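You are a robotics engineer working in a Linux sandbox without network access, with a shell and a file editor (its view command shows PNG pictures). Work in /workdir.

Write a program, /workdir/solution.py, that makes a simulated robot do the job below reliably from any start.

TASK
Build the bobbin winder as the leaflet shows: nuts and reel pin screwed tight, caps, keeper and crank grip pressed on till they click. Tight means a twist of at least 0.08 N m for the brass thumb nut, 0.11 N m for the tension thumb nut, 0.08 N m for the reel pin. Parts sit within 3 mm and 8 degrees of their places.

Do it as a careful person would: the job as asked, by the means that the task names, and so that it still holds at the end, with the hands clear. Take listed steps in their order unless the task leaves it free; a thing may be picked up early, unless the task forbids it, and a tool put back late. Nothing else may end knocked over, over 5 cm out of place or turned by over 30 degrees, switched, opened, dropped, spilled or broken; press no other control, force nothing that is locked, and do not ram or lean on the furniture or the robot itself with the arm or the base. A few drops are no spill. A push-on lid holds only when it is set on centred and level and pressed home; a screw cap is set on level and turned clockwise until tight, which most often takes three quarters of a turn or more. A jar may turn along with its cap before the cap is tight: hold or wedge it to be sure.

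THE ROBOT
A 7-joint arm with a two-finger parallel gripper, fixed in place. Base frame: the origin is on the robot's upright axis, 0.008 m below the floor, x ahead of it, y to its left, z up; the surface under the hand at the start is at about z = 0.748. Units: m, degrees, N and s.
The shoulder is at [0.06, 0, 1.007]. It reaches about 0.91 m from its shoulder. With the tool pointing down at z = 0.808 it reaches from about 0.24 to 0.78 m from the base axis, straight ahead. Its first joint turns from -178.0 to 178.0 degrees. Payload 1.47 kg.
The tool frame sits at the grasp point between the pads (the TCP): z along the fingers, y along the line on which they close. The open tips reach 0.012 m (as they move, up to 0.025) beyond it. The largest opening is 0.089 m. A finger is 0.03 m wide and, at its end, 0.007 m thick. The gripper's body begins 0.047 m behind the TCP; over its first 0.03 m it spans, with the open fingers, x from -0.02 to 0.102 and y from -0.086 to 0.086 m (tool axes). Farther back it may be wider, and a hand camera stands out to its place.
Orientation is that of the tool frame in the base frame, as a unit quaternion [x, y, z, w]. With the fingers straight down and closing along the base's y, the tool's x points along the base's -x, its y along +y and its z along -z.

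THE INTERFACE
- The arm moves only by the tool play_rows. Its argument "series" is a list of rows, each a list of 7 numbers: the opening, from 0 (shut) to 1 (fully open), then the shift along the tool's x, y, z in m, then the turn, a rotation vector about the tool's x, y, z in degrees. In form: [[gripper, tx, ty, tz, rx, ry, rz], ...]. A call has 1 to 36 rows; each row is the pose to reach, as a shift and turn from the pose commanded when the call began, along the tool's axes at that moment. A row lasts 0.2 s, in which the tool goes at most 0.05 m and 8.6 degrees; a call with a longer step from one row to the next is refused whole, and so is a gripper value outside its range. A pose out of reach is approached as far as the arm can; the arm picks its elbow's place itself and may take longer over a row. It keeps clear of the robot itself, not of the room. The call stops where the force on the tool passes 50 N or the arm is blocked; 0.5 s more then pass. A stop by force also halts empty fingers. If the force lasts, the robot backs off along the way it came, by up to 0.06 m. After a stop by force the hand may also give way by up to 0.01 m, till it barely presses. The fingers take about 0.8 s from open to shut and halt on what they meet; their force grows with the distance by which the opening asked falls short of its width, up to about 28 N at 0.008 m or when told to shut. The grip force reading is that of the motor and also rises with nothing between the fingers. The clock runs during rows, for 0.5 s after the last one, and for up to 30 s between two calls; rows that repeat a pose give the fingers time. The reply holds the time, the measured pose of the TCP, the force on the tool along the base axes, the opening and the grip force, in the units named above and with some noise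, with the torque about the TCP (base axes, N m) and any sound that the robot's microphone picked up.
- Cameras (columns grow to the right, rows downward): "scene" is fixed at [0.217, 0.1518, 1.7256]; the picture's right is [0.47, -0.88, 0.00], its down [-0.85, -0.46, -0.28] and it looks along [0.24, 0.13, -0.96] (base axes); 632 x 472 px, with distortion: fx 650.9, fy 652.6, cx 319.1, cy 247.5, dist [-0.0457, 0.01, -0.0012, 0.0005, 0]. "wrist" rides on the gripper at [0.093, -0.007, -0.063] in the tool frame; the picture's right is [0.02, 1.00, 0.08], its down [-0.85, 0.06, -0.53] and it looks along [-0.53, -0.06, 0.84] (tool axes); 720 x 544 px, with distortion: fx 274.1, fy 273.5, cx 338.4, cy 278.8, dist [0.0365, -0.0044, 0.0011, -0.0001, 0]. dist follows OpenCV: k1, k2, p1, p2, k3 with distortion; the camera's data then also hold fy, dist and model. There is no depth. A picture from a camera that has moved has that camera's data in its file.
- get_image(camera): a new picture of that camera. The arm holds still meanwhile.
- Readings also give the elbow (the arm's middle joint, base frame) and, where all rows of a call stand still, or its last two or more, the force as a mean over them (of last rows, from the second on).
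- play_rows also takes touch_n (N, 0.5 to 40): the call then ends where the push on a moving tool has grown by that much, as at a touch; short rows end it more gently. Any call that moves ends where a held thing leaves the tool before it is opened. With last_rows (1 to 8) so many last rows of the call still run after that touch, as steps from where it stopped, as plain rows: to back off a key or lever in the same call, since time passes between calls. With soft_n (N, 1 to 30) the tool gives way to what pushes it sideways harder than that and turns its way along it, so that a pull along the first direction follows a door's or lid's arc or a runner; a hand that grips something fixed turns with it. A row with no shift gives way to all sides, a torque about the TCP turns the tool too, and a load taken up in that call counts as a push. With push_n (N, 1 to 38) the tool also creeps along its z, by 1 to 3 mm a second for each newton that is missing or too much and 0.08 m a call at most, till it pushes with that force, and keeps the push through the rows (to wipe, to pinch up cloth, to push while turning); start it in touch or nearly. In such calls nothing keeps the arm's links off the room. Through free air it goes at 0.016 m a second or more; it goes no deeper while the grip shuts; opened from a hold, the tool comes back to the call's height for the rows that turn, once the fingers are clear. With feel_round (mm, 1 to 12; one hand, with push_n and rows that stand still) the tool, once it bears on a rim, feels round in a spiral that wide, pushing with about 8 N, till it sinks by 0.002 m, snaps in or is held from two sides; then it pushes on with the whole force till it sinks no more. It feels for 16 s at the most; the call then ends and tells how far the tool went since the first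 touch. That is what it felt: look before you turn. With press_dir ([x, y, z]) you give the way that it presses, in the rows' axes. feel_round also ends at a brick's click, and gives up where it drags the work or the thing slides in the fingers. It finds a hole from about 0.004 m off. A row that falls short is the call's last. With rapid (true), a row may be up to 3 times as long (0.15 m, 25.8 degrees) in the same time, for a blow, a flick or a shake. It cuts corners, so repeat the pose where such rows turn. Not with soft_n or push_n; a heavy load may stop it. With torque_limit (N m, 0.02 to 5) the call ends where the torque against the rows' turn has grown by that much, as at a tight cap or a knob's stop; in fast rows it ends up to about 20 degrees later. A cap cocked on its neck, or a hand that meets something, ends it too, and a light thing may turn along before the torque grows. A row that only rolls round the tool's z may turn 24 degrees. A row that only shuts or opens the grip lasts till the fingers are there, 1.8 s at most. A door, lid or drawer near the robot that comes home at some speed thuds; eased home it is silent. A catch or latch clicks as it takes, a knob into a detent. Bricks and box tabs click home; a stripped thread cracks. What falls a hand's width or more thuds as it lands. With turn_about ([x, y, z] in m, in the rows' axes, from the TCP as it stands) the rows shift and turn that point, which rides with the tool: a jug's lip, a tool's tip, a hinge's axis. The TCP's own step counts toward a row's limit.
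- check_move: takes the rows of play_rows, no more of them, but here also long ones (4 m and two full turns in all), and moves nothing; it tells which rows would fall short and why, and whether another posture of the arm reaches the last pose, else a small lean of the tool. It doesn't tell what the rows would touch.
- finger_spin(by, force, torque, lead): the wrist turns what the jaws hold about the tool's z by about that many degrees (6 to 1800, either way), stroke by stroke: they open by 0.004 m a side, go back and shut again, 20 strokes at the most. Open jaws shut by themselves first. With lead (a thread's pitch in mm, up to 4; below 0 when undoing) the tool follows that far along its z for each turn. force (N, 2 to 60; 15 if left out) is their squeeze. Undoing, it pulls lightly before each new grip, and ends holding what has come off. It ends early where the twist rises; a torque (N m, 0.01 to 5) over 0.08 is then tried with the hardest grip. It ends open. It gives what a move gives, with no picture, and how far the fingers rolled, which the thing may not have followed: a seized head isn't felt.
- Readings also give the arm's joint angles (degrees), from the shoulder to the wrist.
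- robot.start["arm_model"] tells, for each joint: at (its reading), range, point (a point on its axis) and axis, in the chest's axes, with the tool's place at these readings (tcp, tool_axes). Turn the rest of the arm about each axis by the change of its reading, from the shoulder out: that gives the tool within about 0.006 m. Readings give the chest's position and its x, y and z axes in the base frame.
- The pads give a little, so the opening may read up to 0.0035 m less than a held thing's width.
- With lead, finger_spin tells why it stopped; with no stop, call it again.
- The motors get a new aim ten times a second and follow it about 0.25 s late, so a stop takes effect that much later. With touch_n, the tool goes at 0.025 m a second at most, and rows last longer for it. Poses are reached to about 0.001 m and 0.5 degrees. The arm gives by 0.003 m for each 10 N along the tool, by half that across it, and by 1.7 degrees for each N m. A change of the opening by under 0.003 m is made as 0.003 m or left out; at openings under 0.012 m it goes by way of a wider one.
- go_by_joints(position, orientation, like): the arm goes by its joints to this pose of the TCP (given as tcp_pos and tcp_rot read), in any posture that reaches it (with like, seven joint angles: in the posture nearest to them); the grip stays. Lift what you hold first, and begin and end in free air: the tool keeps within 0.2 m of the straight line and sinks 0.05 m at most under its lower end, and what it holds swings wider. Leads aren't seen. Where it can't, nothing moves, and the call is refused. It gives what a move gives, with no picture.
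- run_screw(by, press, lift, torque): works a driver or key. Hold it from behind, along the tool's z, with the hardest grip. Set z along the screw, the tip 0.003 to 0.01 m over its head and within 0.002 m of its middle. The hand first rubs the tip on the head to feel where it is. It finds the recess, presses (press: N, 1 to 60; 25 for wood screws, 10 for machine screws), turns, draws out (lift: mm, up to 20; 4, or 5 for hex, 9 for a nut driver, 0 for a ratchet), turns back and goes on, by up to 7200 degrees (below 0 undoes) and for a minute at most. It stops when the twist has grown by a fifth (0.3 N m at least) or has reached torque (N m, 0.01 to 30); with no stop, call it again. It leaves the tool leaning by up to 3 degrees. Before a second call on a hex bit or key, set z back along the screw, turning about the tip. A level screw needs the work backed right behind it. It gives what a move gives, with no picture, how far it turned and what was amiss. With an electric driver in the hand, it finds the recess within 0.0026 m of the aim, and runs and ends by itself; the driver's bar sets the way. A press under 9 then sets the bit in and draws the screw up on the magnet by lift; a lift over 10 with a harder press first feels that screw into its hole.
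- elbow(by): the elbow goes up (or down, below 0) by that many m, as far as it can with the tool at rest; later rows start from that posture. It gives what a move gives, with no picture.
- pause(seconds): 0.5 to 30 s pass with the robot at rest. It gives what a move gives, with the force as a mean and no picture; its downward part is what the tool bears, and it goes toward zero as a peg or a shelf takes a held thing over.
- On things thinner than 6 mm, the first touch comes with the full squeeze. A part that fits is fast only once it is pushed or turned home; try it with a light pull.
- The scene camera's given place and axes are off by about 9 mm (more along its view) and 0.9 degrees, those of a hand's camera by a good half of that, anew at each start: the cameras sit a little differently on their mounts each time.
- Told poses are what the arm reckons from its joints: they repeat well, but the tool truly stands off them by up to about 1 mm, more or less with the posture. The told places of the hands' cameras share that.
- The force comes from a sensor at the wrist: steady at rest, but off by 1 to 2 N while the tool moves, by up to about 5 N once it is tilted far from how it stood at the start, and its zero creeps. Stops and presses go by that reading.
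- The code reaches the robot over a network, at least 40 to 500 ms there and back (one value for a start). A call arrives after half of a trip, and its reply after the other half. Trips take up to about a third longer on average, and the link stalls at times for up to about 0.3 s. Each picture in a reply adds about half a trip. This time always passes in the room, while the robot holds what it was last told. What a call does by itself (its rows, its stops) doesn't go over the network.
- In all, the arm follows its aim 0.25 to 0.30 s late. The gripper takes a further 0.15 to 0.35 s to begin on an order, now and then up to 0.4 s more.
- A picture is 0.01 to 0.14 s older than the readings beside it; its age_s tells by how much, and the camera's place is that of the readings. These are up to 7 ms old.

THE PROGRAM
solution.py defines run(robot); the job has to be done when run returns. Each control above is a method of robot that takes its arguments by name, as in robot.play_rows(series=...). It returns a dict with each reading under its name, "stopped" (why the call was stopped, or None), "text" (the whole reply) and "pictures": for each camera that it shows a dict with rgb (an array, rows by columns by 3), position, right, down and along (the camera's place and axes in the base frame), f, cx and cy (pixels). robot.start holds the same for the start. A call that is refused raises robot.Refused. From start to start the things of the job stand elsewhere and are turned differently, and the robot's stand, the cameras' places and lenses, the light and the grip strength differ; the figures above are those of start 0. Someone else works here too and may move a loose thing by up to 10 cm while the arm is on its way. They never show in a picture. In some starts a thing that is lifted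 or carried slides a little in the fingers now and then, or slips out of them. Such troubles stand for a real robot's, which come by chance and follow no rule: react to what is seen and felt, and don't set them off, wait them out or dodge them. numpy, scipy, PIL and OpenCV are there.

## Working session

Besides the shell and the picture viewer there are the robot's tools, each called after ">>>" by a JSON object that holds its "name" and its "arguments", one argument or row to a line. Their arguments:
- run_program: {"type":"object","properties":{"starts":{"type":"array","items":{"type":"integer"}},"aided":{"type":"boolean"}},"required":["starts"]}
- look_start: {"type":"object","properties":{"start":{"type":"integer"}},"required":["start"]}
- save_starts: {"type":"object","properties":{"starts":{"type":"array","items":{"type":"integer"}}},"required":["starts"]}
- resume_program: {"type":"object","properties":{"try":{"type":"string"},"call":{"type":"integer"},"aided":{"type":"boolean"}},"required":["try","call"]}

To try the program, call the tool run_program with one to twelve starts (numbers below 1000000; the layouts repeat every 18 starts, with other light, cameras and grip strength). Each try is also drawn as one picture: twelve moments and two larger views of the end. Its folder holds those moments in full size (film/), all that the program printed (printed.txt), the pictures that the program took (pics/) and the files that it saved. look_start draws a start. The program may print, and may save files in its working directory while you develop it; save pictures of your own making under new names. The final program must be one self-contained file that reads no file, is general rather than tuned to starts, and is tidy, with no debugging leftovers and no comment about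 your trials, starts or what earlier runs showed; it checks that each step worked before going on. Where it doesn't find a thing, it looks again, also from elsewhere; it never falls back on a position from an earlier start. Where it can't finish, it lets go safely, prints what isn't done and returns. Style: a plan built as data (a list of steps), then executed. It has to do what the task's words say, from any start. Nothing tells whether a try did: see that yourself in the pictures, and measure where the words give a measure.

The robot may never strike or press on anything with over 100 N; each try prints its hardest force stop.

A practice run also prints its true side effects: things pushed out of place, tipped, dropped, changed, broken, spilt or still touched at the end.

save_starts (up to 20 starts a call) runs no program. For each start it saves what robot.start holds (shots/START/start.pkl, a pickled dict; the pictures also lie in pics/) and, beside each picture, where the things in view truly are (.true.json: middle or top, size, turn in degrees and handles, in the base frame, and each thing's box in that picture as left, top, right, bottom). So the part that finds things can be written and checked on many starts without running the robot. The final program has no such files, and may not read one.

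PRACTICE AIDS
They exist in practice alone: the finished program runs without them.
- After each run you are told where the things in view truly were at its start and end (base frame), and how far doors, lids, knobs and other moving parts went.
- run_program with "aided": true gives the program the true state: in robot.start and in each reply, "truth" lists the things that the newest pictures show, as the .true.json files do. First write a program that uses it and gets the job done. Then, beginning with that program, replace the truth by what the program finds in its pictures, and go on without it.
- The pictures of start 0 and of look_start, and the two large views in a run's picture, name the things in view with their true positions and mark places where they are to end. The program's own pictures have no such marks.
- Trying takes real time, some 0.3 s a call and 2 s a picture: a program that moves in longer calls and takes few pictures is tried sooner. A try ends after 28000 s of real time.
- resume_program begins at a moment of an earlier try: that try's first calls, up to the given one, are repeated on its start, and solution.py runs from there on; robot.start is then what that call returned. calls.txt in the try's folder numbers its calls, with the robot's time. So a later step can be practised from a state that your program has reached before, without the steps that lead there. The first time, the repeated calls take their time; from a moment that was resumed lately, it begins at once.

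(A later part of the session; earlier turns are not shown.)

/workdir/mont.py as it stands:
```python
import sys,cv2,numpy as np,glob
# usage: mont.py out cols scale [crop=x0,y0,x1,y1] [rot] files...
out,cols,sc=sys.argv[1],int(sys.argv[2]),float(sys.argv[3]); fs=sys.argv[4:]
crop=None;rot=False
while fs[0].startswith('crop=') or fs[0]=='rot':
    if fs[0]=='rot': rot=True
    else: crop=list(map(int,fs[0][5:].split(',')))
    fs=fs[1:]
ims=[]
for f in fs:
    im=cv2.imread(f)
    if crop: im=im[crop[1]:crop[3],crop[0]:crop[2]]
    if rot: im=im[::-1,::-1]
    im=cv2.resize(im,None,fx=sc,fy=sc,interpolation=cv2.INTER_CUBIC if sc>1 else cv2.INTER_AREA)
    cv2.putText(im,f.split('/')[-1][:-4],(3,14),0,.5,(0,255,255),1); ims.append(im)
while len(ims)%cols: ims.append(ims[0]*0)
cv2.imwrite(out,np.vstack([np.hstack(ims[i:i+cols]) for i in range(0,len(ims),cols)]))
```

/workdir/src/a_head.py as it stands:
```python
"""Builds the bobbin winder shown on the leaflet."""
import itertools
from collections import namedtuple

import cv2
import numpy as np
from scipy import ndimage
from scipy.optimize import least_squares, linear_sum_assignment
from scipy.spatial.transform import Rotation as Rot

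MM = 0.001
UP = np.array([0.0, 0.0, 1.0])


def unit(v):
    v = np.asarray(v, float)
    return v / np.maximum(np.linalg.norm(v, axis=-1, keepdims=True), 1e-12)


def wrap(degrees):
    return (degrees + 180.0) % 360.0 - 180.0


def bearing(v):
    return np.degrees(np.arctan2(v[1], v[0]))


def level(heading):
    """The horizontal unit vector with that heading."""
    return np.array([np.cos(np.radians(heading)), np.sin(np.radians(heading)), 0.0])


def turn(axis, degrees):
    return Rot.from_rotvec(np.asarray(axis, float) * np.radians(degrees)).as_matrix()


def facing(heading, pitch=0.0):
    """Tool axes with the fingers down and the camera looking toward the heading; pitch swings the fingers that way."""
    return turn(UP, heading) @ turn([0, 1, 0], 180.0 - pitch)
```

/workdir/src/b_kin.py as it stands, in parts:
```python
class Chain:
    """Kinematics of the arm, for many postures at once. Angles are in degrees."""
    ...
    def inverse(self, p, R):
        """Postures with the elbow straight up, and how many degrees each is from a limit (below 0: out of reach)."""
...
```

>>> {"name": "run_program", "arguments": {
  "starts": [0],
  "aided": true
}}

```text
start 0: the program ran to its end; ended at 80 s after 53 calls; force stops 0; side effects: none; picture: runs/003_start0/film.png
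truly, at the start (base frame, m): winder base middle [0.467, 0.29, 0.774], turned -34.0 degrees; spacer collar middle [0.394, 0.24, 0.752], turned -127.0 degrees; spacer collar middle [0.491, 0.424, 0.752], turned 7.0 degrees; spacer collar middle [0.485, 0.377, 0.752], turned 163.0 degrees; hand wheel middle [0.348, 0.512, 0.767], turned -33.0 degrees; idler wheel middle [0.379, 0.446, 0.761], turned -25.0 degrees; spindle pulley middle [0.325, 0.232, 0.764], turned 177.0 degrees; bobbin middle [0.322, 0.308, 0.754], turned -35.0 degrees; tension disc middle [0.524, 0.107, 0.763], turned 135.0 degrees; tension disc middle [0.572, 0.056, 0.763], turned -34.0 degrees; tension spring middle [0.46, 0.144, 0.754], turned 15.0 degrees; felt washer middle [0.661, 0.137, 0.763], turned -36.0 degrees; thread reel middle [0.564, 0.326, 0.772], turned -66.0 degrees; brass thumb nut middle [0.444, 0.605, 0.753], turned -54.0 degrees; crank grip middle [0.614, 0.28, 0.755], turned 136.0 degrees; idler cap middle [0.261, 0.319, 0.76], turned 96.0 degrees
truly, at the end (base frame, m): winder base middle [0.467, 0.29, 0.774], turned -34.0 degrees; spacer collar middle [0.394, 0.24, 0.752], turned -127.0 degrees; spacer collar middle [0.491, 0.424, 0.752], turned 7.0 degrees; spacer collar middle [0.485, 0.377, 0.752], turned 163.0 degrees; hand wheel middle [0.348, 0.512, 0.767], turned -33.0 degrees; idler wheel middle [0.379, 0.446, 0.761], turned -25.0 degrees; spindle pulley middle [0.325, 0.232, 0.764], turned 177.0 degrees; bobbin middle [0.322, 0.308, 0.754], turned -35.0 degrees; tension disc middle [0.524, 0.107, 0.763], turned 135.0 degrees; tension disc middle [0.572, 0.056, 0.763], turned -34.0 degrees; tension spring middle [0.46, 0.144, 0.754], turned 15.0 degrees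; felt washer middle [0.661, 0.137, 0.763], turned -36.0 degrees; thread reel middle [0.564, 0.326, 0.772], turned -66.0 degrees; brass thumb nut middle [0.444, 0.605, 0.753], turned -54.0 degrees; crank grip middle [0.614, 0.28, 0.755], turned 136.0 degrees; idler cap middle [0.261, 0.319, 0.76], turned 96.0 degrees
.3  -0.5  85.3  -8.   83.7 158.6] [ 39.  29.   0.  85.  -8.  84. 158.]
gj dt 7.1 err [ 0.11 -0.03  0.3 ] [ 0.01  0.11 -0.08] None [  27.7   -2.4    6.8  122.9    0.4   59.7 -139.2] [  35.   -2.    0.  123.   -0.   59. -139.]
mv dt 2.3 err [ 0.33  0.21 -0.5 ] [-0.24 -0.08  0.06] None [  30.8   14.    -1.   116.7    0.4   49.1 -133.6] [  30.   14.    0.  116.   -0.   49. -133.]
mv dt 2.5 err [-0.06  0.2   0.5 ] [ 0.05  0.1  -0.12] None [ 32.9  11.2  -4.8 120.3   1.3  48.6 -96.2] [ 28.  11.   0. 120.  -0.  48. -95.]
mv dt 2.8 err [-0.02 -0.35  0.2 ] [-0.34 -0.3   0.16] None [ 35.4   0.7  -5.9 128.1  -0.5  51.  -53.3] [ 29.   1.   0. 128.  -0.  51. -54.]
mv dt 3.1 err [-0.9  0.2 -0.7] [0.21 0.12 0.05] None [ 43.9  13.8   0.8 118.8 -32.1  52.9 -67.6] [ 45.  14.   0. 119. -32.  53. -68.]
mv dt 2.2 err [ 0.14 -0.02  0.7 ] [-0.09 -0.09  0.09] None [ 61.2  24.6   1.2 111.  -42.2  66.5 -45.9] [ 62.  25.   0. 111. -42.  66. -46.]
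mv dt 3.2 err [ 0.29 -0.58 -0.7 ] [-0.18  0.08  0.02] None [  44.1    3.7  -11.1  145.3 -121.    13.8  -42.4] [  33.    3.    0.  146. -120.   15.  -44.]
mv dt 3.0 err [-0.84  0.69  0.5 ] [ 0.12 -0.11 -0.41] None [  62.3    3.8    5.9  133.9   -0.7   42.4 -115. ] [  68.    4.    0.  134.   -0.   42. -115.]
mv dt 4.3 err [-1.32 -2.41 -1.7 ] [0.26 0.01 0.29] None [  30.6   17.6  -27.7  118.    10.9   47.  -136.5] [   4.   16.    0.  118.   -0.   46. -129.]
mv dt 2.7 err [0.24 0.31 0.9 ] [-0.18  0.45  0.29] None [  25.6   47.9  -19.2   60.    15.1   74.3 -124.7] [  15.   46.    0.   61.   -0.   73. -118.]
mv dt 3.1 err [-1.  -1.5 -1. ] [ 0.01 -0.26 -0.22] None [  52.9   10.2  -18.2  117.1    3.7   53.2 -100.8] [ 35.  10.   0. 117.  -0.  53. -98.]
mv dt 4.2 err [ 0.62  0.21 -0.8 ] [0.22 0.05 0.08] None [  70.6   16.     0.2  119.4   -0.3   44.6 -132.2] [  71.   16.    0.  120.   -0.   45. -132.]
0.062 0.1
mv dt 2.2 err [-0.18 -0.59  0.3 ] [-0.25  0.07  0.08] None [  70.4   15.6    0.3  120.     0.2   44.2 -132.6] [  71.   16.    0.  120.   -0.   45. -132.]
0.036 0.0
mv dt 2.2 err [-0.18 -0.09 -0.2 ] [0.22 0.05 0.08] None [  70.6   15.9    0.3  119.5   -0.3   44.7 -132.1] [  71.   16.    0.  120.   -0.   45. -132.]
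0.018 0.0
mv dt 2.2 err [ 0.22  0.51 -0.3 ] [-0.11 -0.02 -0.39] None [  70.4   15.9    0.4  119.6   -0.1   44.4 -132.7] [  71.   16.    0.  120.   -0.   45. -132.]
0.008 0.0
mv dt 2.2 err [ 0.22  0.51 -0.3 ] [-0.11 -0.02  0.2 ] None [  70.5   15.9    0.3  119.6   -0.1   44.4 -132.2] [  71.   16.    0.  120.   -0.   45. -132.]
0.0 22.7
```

```bash
cd /workdir; cat $(ls -d runs/* | tail -1)/printed.txt; df -h . | tail -1
```

```text
dict_keys(['stopped', 'text', 'taken', 'truth', 'pictures'])
gj dt 6.9 err [ 0.21  0.17 -0.6 ] [0.1  0.06 0.08] None [ 38.7  -5.3  -3.8 114.4  -0.5  70.9 151.9] [ 35.  -5.   0. 114.  -0.  71. 151.]
time_s: 6.9
tcp_pos: [0.4308, 0.2559, 1.0174]
tcp_rot: [-0.524, 0.852, -0.001, 0.0]
ft_force: [0.0, -0.2, 0.0]
wrist_torque: [0.02, -0.01, 0.0]
gripper_width: 0.0888
grip_force: 0.0
joint angles: [38.7, -5.3, -3.8, 114.4, -0.5, 70.9, 151.9]
elbow: [0.082, 0.0131, 1.304]
chest position: [0.0002, -0.0, 1.0071]
chest axes: [[1.0, 0.0, 0.0], [0.0, 1.0, 0.0], [0.0, 0.0, 1.0]]
mv dt 2.9 err [-0.86  0.39 -0.2 ] [ 0.1   0.06 -0.08] None [ 33.9  13.4   2.1 111.9  -0.8  54.6 153.2] [ 36.  13.   0. 112.  -0.  55. 153.]
mv dt 2.6 err [ 0.57 -0.31  0.9 ] [ 0.02 -0.16 -0.22] None [ 33.4  11.8   8.  119.6  -2.   48.6 119.1] [ 41.  12.   0. 120.  -0.  49. 118.]
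mv dt 2.6 err [-0.01 -0.18  0.  ] [ 0.11 -0.04  0.24] None [ 30.5   8.5  12.1 124.3  -2.2  47.4  80.9] [ 42.   8.   0. 124.  -0.  47.  79.]
mv dt 2.8 err [-0.39  0.59 -0.1 ] [-0.22 -0.24 -0.06] None [ 27.1  -1.2  12.6 130.3   0.3  51.1  36.3] [ 40.  -1.   0. 131.  -0.  51.  36.]
mv dt 3.1 err [ 0.6 -0.4  0.4] [ 0.1  -0.09 -0.04] None [ 19.4  17.9   7.1 112.3  25.2  60.1  58.3] [ 26.  18.   0. 112.  28.  61.  57.]
mv dt 2.9 err [0.33 0.54 0.6 ] [0.09 0.11 0.27] None [ 46.3  11.4   9.1 112.8 -29.4  64.6 117.1] [ 55.  11.   0. 113. -27.  64. 116.]
mv dt 3.8 err [-0.54 -0.09 -1.  ] [-0.42  0.09 -0.12] None [ 32.1   0.9   2.1 141.1  37.7  20.  117.1] [ 34.   1.   0. 141.  38.  20. 117.]
mv dt 2.8 err [ 0.35 -0.26  0.5 ] [ 0.24 -0.06  0.38] None [ 39.9  29.3  -0.5  85.3  -8.   83.7 158.6] [ 39.  29.   0.  85.  -8.  84. 158.]
gj dt 7.1 err [ 0.11 -0.03  0.3 ] [ 0.01  0.11 -0.08] None [  27.7   -2.4    6.8  122.9    0.4   59.7 -139.2] [  35.   -2.    0.  123.   -0.   59. -139.]
mv dt 2.3 err [ 0.33  0.21 -0.5 ] [-0.24 -0.08  0.06] None [  30.8   14.    -1.   116.7    0.4   49.1 -133.6] [  30.   14.    0.  116.   -0.   49. -133.]
mv dt 2.5 err [-0.06  0.2   0.5 ] [ 0.05  0.1  -0.12] None [ 32.9  11.2  -4.8 120.3   1.3  48.6 -96.2] [ 28.  11.   0. 120.  -0.  48. -95.]
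mv dt 2.8 err [-0.02 -0.35  0.2 ] [-0.34 -0.3   0.16] None [ 35.4   0.7  -5.9 128.1  -0.5  51.  -53.3] [ 29.   1.   0. 128.  -0.  51. -54.]
mv dt 3.1 err [-0.9  0.2 -0.7] [0.21 0.12 0.05] None [ 43.9  13.8   0.8 118.8 -32.1  52.9 -67.6] [ 45.  14.   0. 119. -32.  53. -68.]
mv dt 2.2 err [ 0.14 -0.02  0.7 ] [-0.09 -0.09  0.09] None [ 61.2  24.6   1.2 111.  -42.2  66.5 -45.9] [ 62.  25.   0. 111. -42.  66. -46.]
mv dt 3.2 err [ 0.29 -0.58 -0.7 ] [-0.18  0.08  0.02] None [  44.1    3.7  -11.1  145.3 -121.    13.8  -42.4] [  33.    3.    0.  146. -120.   15.  -44.]
mv dt 3.0 err [-0.84  0.69  0.5 ] [ 0.12 -0.11 -0.41] None [  62.3    3.8    5.9  133.9   -0.7   42.4 -115. ] [  68.    4.    0.  134.   -0.   42. -115.]
mv dt 4.3 err [-1.32 -2.41 -1.7 ] [0.26 0.01 0.29] None [  30.6   17.6  -27.7  118.    10.9   47.  -136.5] [   4.   16.    0.  118.   -0.   46. -129.]
mv dt 2.7 err [0.24 0.31 0.9 ] [-0.18  0.45  0.29] None [  25.6   47.9  -19.2   60.    15.1   74.3 -124.7] [  15.   46.    0.   61.   -0.   73. -118.]
mv dt 3.1 err [-1.  -1.5 -1. ] [ 0.01 -0.26 -0.22] None [  52.9   10.2  -18.2  117.1    3.7   53.2 -100.8] [ 35.  10.   0. 117.  -0.  53. -98.]
mv dt 4.2 err [ 0.62  0.21 -0.8 ] [0.22 0.05 0.08] None [  70.6   16.     0.2  119.4   -0.3   44.6 -132.2] [  71.   16.    0.  120.   -0.   45. -132.]
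0.062 0.1
mv dt 2.2 err [-0.18 -0.59  0.3 ] [-0.25  0.07  0.08] None [  70.4   15.6    0.3  120.     0.2   44.2 -132.6] [  71.   16.    0.  120.   -0.   45. -132.]
0.036 0.0
mv dt 2.2 err [-0.18 -0.09 -0.2 ] [0.22 0.05 0.08] None [  70.6   15.9    0.3  119.5   -0.3   44.7 -132.1] [  71.   16.    0.  120.   -0.   45. -132.]
0.018 0.0
mv dt 2.2 err [ 0.22  0.51 -0.3 ] [-0.11 -0.02 -0.39] None [  70.4   15.9    0.4  119.6   -0.1   44.4 -132.7] [  71.   16.    0.  120.   -0.   45. -132.]
0.008 0.0
mv dt 2.2 err [ 0.22  0.51 -0.3 ] [-0.11 -0.02  0.2 ] None [  70.5   15.9    0.3  119.6   -0.1   44.4 -132.2] [  71.   16.    0.  120.   -0.   45. -132.]
0.0 22.7
/dev/vda        252G  1.5G   80G   2% /
```

```bash
cd /workdir; cat > src/c_view.py <<'E'


class View:
    """A picture with its camera, whose told place is corrected by the mount's error (a shift and a rotation vector)."""

    def __init__(self, picture, tcp, tool, width, mount=np.zeros(6)):
        self.rgb = np.asarray(picture["rgb"], np.uint8)
        self.pixels = self.rgb.astype(np.float32)
        self.focal = np.array([picture["f"], picture.get("fy", picture["f"])])
        self.centre = np.array([picture["cx"], picture["cy"]])
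        self.dist = np.array(picture.get("dist", np.zeros(5)), float)
        self.told_eye = np.array(picture["position"], float)
        self.told_axes = Rot.from_matrix(np.column_stack([picture[k] for k in ("right", "down", "along")])).as_matrix()
        self.tcp, self.tool, self.width = tcp, tool, width
        self.correct(mount)

    def correct(self, mount):
        self.eye = self.told_eye + self.tool @ mount[:3]
        self.axes = self.told_axes @ Rot.from_rotvec(mount[3:6]).as_matrix()

    def project(self, points):
        """Pixels of points; those behind the camera or far to its side land well outside the picture."""
        local = (np.asarray(points) - self.eye) @ self.axes
        depth = np.maximum(local[..., 2], 1e-6)
        x, y = local[..., 0] / depth, local[..., 1] / depth
        k1, k2, p1, p2, k3 = self.dist
        r2 = x * x + y * y
        sane = r2 < 3.2
        x, y, r2 = np.where(sane, x, 0.0), np.where(sane, y, 0.0), np.where(sane, r2, 0.0)
        gain = 1 + r2 * (k1 + r2 * (k2 + r2 * k3))
        bent = np.stack([x * gain + 2 * p1 * x * y + p2 * (r2 + 2 * x * x),
                         y * gain + p1 * (r2 + 2 * y * y) + 2 * p2 * x * y], -1)
        return np.where(sane[..., None], bent * self.focal + self.centre, -5000.0)

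    def rays(self, pixels):
        K = np.array([[self.focal[0], 0, self.centre[0]], [0, self.focal[1], self.centre[1]], [0, 0, 1]])
        flat = cv2.undistortPointsIter(np.reshape(pixels, (-1, 1, 2)).astype(float), K, self.dist, None, None,
                                       (cv2.TERM_CRITERIA_COUNT, 20, 0))[:, 0]
        return unit(np.column_stack([flat, np.ones(len(flat))])) @ self.axes.T

    def on_level(self, pixels, z):
        rays = self.rays(pixels)
        return self.eye + rays * ((z - self.eye[2]) / np.minimum(rays[:, 2], -1e-3))[:, None]

    def inside(self, pixels, border=2):
        rows, columns = self.rgb.shape[:2]
        return (pixels >= border).all(-1) & (pixels[..., 0] < columns - 1 - border) & (pixels[..., 1] < rows - 1 - border)

    def sample(self, pixels, image=None):
        image = self.pixels if image is None else image
        flat = np.reshape(pixels, (-1, 2)).astype(np.float32)
        count = len(flat)
        grid = np.resize(flat, (count // 512 + 1, 512, 2)) if count else np.zeros((1, 1, 2), np.float32)
        values = cv2.remap(image, grid, None, cv2.INTER_LINEAR, borderMode=cv2.BORDER_REPLICATE)
        return values.reshape((-1,) + image.shape[2:])[:count].reshape(np.shape(pixels)[:-1] + image.shape[2:])
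E
cat > dev.py <<'E'
import glob,pickle,json,sys,time,os
for _f in sorted(glob.glob('/workdir/src/*.py')): exec(compile(open(_f).read(),_f,'exec'))
np.set_printoptions(precision=2,suppress=True,linewidth=200)
def load(run):
    d=pickle.load(open(run+'/shots.pkl','rb'))
    vs=[View(s['pic'],np.array(s['o']['tcp_pos']),Rot.from_quat(s['o']['tcp_rot']).as_matrix(),s['o']['gripper_width']) for s in d['shots'] if s['cam']=='wrist']
    return vs,d
def save(name,im): cv2.imwrite('/workdir/v/'+name+'.png',np.ascontiguousarray(np.clip(im,0,255).astype(np.uint8)[...,::-1] if im.ndim==3 else np.clip(im,0,255).astype(np.uint8)))
def grid(ims,cols):
    ims=list(ims)
    while len(ims)%cols: ims.append(ims[0]*0)
    return np.vstack([np.hstack(ims[i:i+cols]) for i in range(0,len(ims),cols)])
E
cat > t2.py <<'E'
from dev import *
vs,d=load('runs/003_start0'); B=d['truth']['winder base'][0]
vs=vs[1:18]
def line_pts(x):
    cx,cy,z,yaw,a,b=x[:6]
    P=[];N=[]
    for s in(-1,1):
        for t in np.linspace(-1,1,50)*(a-.005): P.append([t,s*b,0]);N.append([0,s,0])
        for t in np.linspace(-1,1,20)*(b-.005): P.append([s*a,t,0]);N.append([s,0,0])
    R=turn(UP,yaw); return np.array(P)@R.T+[cx,cy,z],np.array(N)@R.T
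x=np.r_[B['centre'][:2],.748+.0125,B['yaw'],.108,.038,np.zeros(6)]
for it,rng in enumerate([20,12,6,4,4]):
    P,N=line_pts(x); obs=[]
    for v in vs:
        v.correct(x[6:12]); p=v.project(P); t=unit(v.project(P+np.cross(N,UP)*1e-3)-p); n=np.stack([t[:,1],-t[:,0]],1)
        o=np.arange(-rng,rng+.01,.25); c=v.sample(p[:,None]+n[:,None]*o[None,:,None])
        g=ndimage.gaussian_filter1d((c[...,0]+c[...,1])/2-c[...,2]*(1 if it<3 else 0),4,axis=1,order=2)*-16
        k=g.argmax(1); ok=v.inside(p,8)&(g.max(1)>4)&(k>0)&(k<len(o)-1)
        k=np.clip(k,1,len(o)-2); i=np.arange(len(k)); sub=.5*(g[i,k-1]-g[i,k+1])/np.minimum(g[i,k-1]-2*g[i,k]+g[i,k+1],-1e-6)
        obs.append((ok,(p+n*(o[k]+.25*sub)[:,None]),n))
    def res(x,split=False):
        P,N=line_pts(x); r=[]
        for j,(v,(ok,q,n)) in enumerate(zip(vs,obs)):
            v.correct(x[6:12]+(x[12+6*j:18+6*j] if len(x)>12 else 0)); r.append(((v.project(P)-q)*n).sum(1)[ok])
        return r if split else np.concatenate(r+[x[12:]/np.tile([2e-3]*3+[5e-3]*3,(len(x)-12)//6)])
    x=least_squares(res,x,loss='cauchy',f_scale=rng/8,x_scale='jac').x
    print(x[:3]*1000,x[3],x[4:9]*1000,np.degrees(x[9:]),np.median(np.abs(res(x))))
print([(len(r),np.median(np.abs(r)).round(2)) for r in res(x,True)])
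y=least_squares(res,np.r_[x,np.zeros(6*len(vs))],loss='cauchy',f_scale=.3,x_scale='jac').x
print(y[:3]*1000,y[3],y[4:9]*1000,np.degrees(y[9:12]),np.median(np.abs(res(y))))
for v,e in zip(vs,y[12:].reshape(-1,6)): print(v.tool@e[:3]*1000,np.degrees(v.axes@e[3:]))
np.save('x0.npy',x)
E
python3 t2.py
```

```text
[467.1  290.28 762.56] -33.99809610616847 [109.46  38.8   -4.57   1.97   1.85] [-0.17  0.65 -0.38] 0.12166377972784714
[467.1  290.28 762.58] -34.012882737193664 [109.44  38.8   -4.63   1.99   1.96] [-0.18  0.65 -0.38] 0.11720891021774199
[467.1  290.28 762.5 ] -34.017355506832146 [109.44  38.8   -4.55   1.99   2.05] [-0.2   0.65 -0.38] 0.11471274868785897
[467.15 290.26 762.52] -34.01367853826609 [109.54  38.83  -4.51   2.05   1.98] [-0.21  0.64 -0.4 ] 0.12134748111546037
[467.15 290.26 762.52] -34.01364836884778 [109.54  38.83  -4.51   2.05   1.98] [-0.21  0.64 -0.4 ] 0.12268432487919358
[(139, np.float64(0.16)), (140, np.float64(0.18)), (121, np.float64(0.18)), (98, np.float64(0.05)), (104, np.float64(0.11)), (106, np.float64(0.17)), (140, np.float64(0.12)), (139, np.float64(0.1)), (140, np.float64(0.07)), (140, np.float64(0.1)), (109, np.float64(0.13)), (101, np.float64(0.06)), (118, np.float64(0.2)), (108, np.float64(0.11)), (130, np.float64(0.13)), (104, np.float64(0.28)), (72, np.float64(0.09))]
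[467.18 290.24 762.2 ] -34.02356877904941 [109.48  38.78  -4.48   2.33   2.47] [-0.23  0.57 -0.42] 0.048443422585379
[-0.19 -0.28  0.31] [ 0.02 -0.02  0.01]
[-0.28  0.05  0.11] [ 0.03 -0.05 -0.04]
[0.23 0.22 0.04] [-0.07 -0.01 -0.02]
[-0.02  0.07  0.  ] [-0.02 -0.05 -0.01]
[-0.02  0.02  0.16] [-0.01 -0.01 -0.01]
[ 0.15 -0.09 -0.25] [-0.01 -0.03  0.03]
[ 0.1  -0.07 -0.39] [-0.01  0.03 -0.02]
[-0.09 -0.19 -0.06] [ 0.05  0.01 -0.01]
[-0.3   0.13 -0.34] [ 0.03 -0.03 -0.01]
[-0.08  0.05  0.19] [-0.04 -0.02  0.04]
[ 0.06 -0.2  -0.12] [0.01 0.   0.04]
[ 0.07 -0.14  0.13] [ 0.02  0.   -0.01]
[0.16 0.15 0.1 ] [-0.    0.   -0.02]
[-0.16 -0.03 -0.12] [-0.    0.01  0.01]
[-0.37  0.3   0.67] [ 0.14  0.2  -0.03]
[ 1.17  0.46 -0.67] [0.13 0.05 0.31]
[ 0.12 -0.11 -0.18] [-0.01  0.01  0.02]
```

```bash
cd /workdir; cat > t3.py <<'E'
from dev import *
im=np.full((700,1200,3),255,np.uint8)
for i in range(18):
    T={}
    for t in json.load(open(f'shots/{i}/pics/000_scene.true.json'))['things']: T.setdefault(t['name'],[]).append(t)
    a,b=[np.array(t['centre']) for t in T['tension disc']]; H=bearing(b-a)+90
    o=np.array(T['winder base'][0]['centre']); u,v=level(H),level(H+90)
    px=lambda p:(int(600-(p-o)@v*1000),int(330-(p-o)@u*1000))
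    print(i,round(H),'robot',np.array([-o@u,-o@v]),'disc',np.array([(a-o)@u,(a-o)@v])*1000,'baseyaw',round(wrap(T['winder base'][0]['yaw']-H+90)),[(n,round(np.hypot(*t['centre'][:2]),2),t['tilt']) for n in T for t in T[n] if np.hypot(*t['centre'][:2])>.74 or np.hypot(*t['centre'][:2])<.28 or t['tilt'] not in(0,90)])
    for n in T:
        for t in T[n]:
            cv2.circle(im,px(np.array(t['centre'])),int(t['size'][0]*500) if n!='winder base' else 2,(255,0,0) if n in('tension disc','felt washer') else (0,0,0),1)
save('a',im)
E
python3 t3.py | sed 's/np.float64//g'
```

```text
0 43 robot [-0.54  0.11] disc [ -83.91 -172.33] baseyaw 13 [('brass thumb nut', (0.75), 0)]
1 46 robot [-0.53  0.17] disc [ -42.62 -159.38] baseyaw -96 [('idler cap', (0.77), 0)]
2 -2 robot [-0.4   0.27] disc [-102.67 -180.14] baseyaw -3 [('spacer collar', (0.26), 44), ('idler cap', (0.22), 0)]
3 46 robot [-0.54  0.24] disc [ -72.39 -166.15] baseyaw 2 [('felt washer', (0.76), 0)]
4 41 robot [-0.51  0.09] disc [   0.68 -178.64] baseyaw 102 [('spacer collar', (0.75), 0), ('hand wheel', (0.82), 0)]
5 39 robot [-0.49  0.15] disc [ -37.17 -203.34] baseyaw 0 [('tension spring', (0.75), 0)]
6 56 robot [-0.52  0.24] disc [-111.68 -169.71] baseyaw -13 [('bobbin', (0.84), 0)]
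7 1 robot [-0.48 -0.2 ] disc [-102.48 -175.57] baseyaw 8 []
8 3 robot [-0.41  0.2 ] disc [ -69.88 -203.3 ] baseyaw -110 [('spacer collar', (0.25), 0), ('spacer collar', (0.27), 0)]
9 51 robot [-0.51  0.17] disc [-129.8  -196.61] baseyaw -10 [('bobbin', (0.77), 0)]
10 2 robot [-0.41  0.16] disc [ -68.24 -163.92] baseyaw -9 [('idler wheel', (0.27), 0), ('idler cap', (0.25), 0)]
11 47 robot [-0.5   0.19] disc [ -95.65 -168.3 ] baseyaw 2 [('spacer collar', (0.45), 41), ('hand wheel', (0.37), 6)]
12 51 robot [-0.53  0.15] disc [-124.71 -161.75] baseyaw -5 []
13 -1 robot [-0.5  -0.23] disc [ -53.81 -153.78] baseyaw 88 [('spacer collar', (0.89), 0), ('spacer collar', (0.82), 0), ('spindle pulley', (0.74), 0), ('thread reel', (0.75), 0)]
14 4 robot [-0.43  0.21] disc [-109.55 -174.74] baseyaw 1 [('spacer collar', (0.28), 0)]
15 1 robot [-0.45  0.09] disc [ -61.84 -190.1 ] baseyaw 70 []
16 44 robot [-0.45  0.21] disc [ -27.62 -157.63] baseyaw -6 []
17 -7 robot [-0.43  0.19] disc [ -96.51 -172.46] baseyaw 4 [('idler cap', (0.27), 0)]
```

View /workdir/v/a.png

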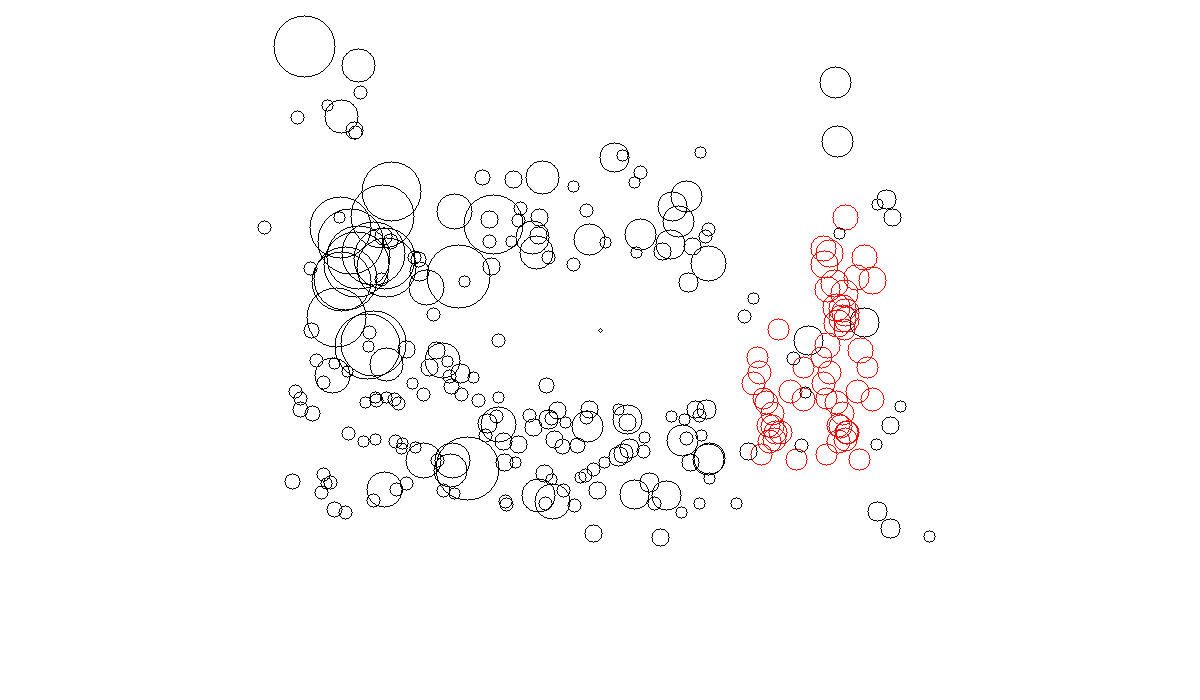

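>>> {"name": "save_starts", "arguments": {
  "starts": [18,31,36,49]
}}

```text
shots/18: start.pkl, pics/000_scene.true.json, pics/000_wrist.true.json
shots/31: start.pkl, pics/000_scene.true.json, pics/000_wrist.true.json
shots/36: start.pkl, pics/000_scene.true.json, pics/000_wrist.true.json
shots/49: start.pkl, pics/000_scene.true.json, pics/000_wrist.true.json
```

```bash
cd /workdir; python3 -c "
import json,pickle
for i in (0,18,36,13,31,49):
    T=json.load(open(f'shots/{i}/pics/000_scene.true.json'))['things']
    print(i,pickle.load(open(f'shots/{i}/start.pkl','rb'))['tcp_pos'],[(t['centre'],t['size'][0],t['yaw']) for t in T[:4]])
"
cat > x_run.py <<'E'

import pickle
def run(robot):
    np.set_printoptions(precision=2,suppress=True,linewidth=200)
    ch=Chain(robot.start); st={'o':robot.start,'g':1.0}; shots=[]; T={}; seen=set()
    def note(o):
        for t in o['truth']:
            k=(t['name'],tuple(t['centre']))
            if k not in seen: seen.add(k); T.setdefault(t['name'],[]).append(t)
    def pose(): return np.array(st['o']['tcp_pos']),Rot.from_quat(st['o']['tcp_rot']).as_matrix()
    def gj(p,h,pt=0):
        for k in range(10):
            for dh in (0,-20,20):
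                R=facing(h+dh,pt); q,m=ch.inverse(p,R)
                if m[0]>5: break
            else:
                p=p+unit(p*[1,1,0])*.02*(-1 if np.hypot(*p[:2])>.5 else 1); continue
            break
        try: st['o']=robot.go_by_joints(position=list(map(float,p)),orientation=list(map(float,Rot.from_matrix(R).as_quat())),like=list(map(float,q[0])))
        except robot.Refused as e: print('refused',e,m)
    def shot(c='wrist'):
        o=robot.get_image(camera=c); note(o)
        shots.append(dict(pic=o['pictures'][c],cam=c,truth=o['truth'],o={k:v for k,v in st['o'].items() if k not in('pictures','truth')}))
    note(robot.start)
    a,b=[np.array(t['centre']) for t in T['tension disc']][:2]; H=bearing(b-a)+90
    if abs(wrap(H))>90: H=wrap(H+180)
    b=np.array(T['winder base'][0]['centre']); b[2]=T['winder base'][0]['foot_top_z'][0]
    u,v=level(H),level(H+90); be=bearing(b)
    shot()
    gj(np.array([.38,0,1.05]),-20); shot()
    for h,pt,du,z in [(-20,0,-.04,.22),(-75,0,-.02,.16),(-170,0,-.07,.17),(75,0,-.02,.16),(20,25,-.03,.13),(20,-20,-.01,.18)]:
        gj(b+du*level(be)+z*UP,be+h,pt); shot()
    for du,dv in [(-.12,.27),(-.12,.09),(-.12,-.09),(-.12,-.27),(.02,-.27),(.12,-.29),(.06,-.09),(.06,.09),(.02,.27),(.13,.30)]:
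        gj(b+du*u+dv*v+.17*UP,H+(15 if dv<0 else -15)); shot()
    gj(b-.03*u+.25*v+.10*UP,H-20); shot()
    for g in (.5,.15):
        st['o']=robot.play_rows(series=[[g,0,0,0,0,0,0]]*3); shot()
    pickle.dump(dict(shots=shots,truth=T,H=H),open('shots.pkl','wb'))
E
cat src/a_head.py src/b_kin.py x_run.py > solution.py; cp x_run.py x_collect.py
```

```text
0 [0.4561, 0.0791, 1.0089] [([0.467, 0.29, 0.774], 0.227, -34.0), ([0.394, 0.24, 0.752], 0.014, -127.0), ([0.491, 0.424, 0.752], 0.014, 7.0), ([0.485, 0.377, 0.752], 0.014, 163.0)]
18 [0.2383, 0.3188, 1.0494] [([0.467, 0.29, 0.774], 0.227, -34.0), ([0.394, 0.24, 0.752], 0.014, -127.0), ([0.491, 0.424, 0.752], 0.014, 7.0), ([0.485, 0.377, 0.752], 0.014, 163.0)]
36 [0.4495, 0.1104, 1.0053] [([0.467, 0.29, 0.774], 0.227, -34.0), ([0.394, 0.24, 0.752], 0.014, -127.0), ([0.491, 0.424, 0.752], 0.014, 7.0), ([0.485, 0.377, 0.752], 0.014, 163.0)]
13 [0.2403, 0.3355, 1.0134] [([0.504, 0.22, 0.758], 0.226, -3.0), ([0.721, 0.519, 0.736], 0.014, -40.0), ([0.611, 0.554, 0.736], 0.014, -149.0), ([0.495, 0.322, 0.736], 0.014, 103.0)]
31 [0.4553, 0.0833, 1.0066] [([0.504, 0.22, 0.758], 0.226, -3.0), ([0.721, 0.519, 0.736], 0.014, -40.0), ([0.611, 0.554, 0.736], 0.014, -149.0), ([0.495, 0.322, 0.736], 0.014, 103.0)]
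49 [0.4384, -0.2111, 1.0291] [([0.504, 0.22, 0.758], 0.226, -3.0), ([0.721, 0.519, 0.736], 0.014, -40.0), ([0.611, 0.554, 0.736], 0.014, -149.0), ([0.495, 0.322, 0.736], 0.014, 103.0)]
```

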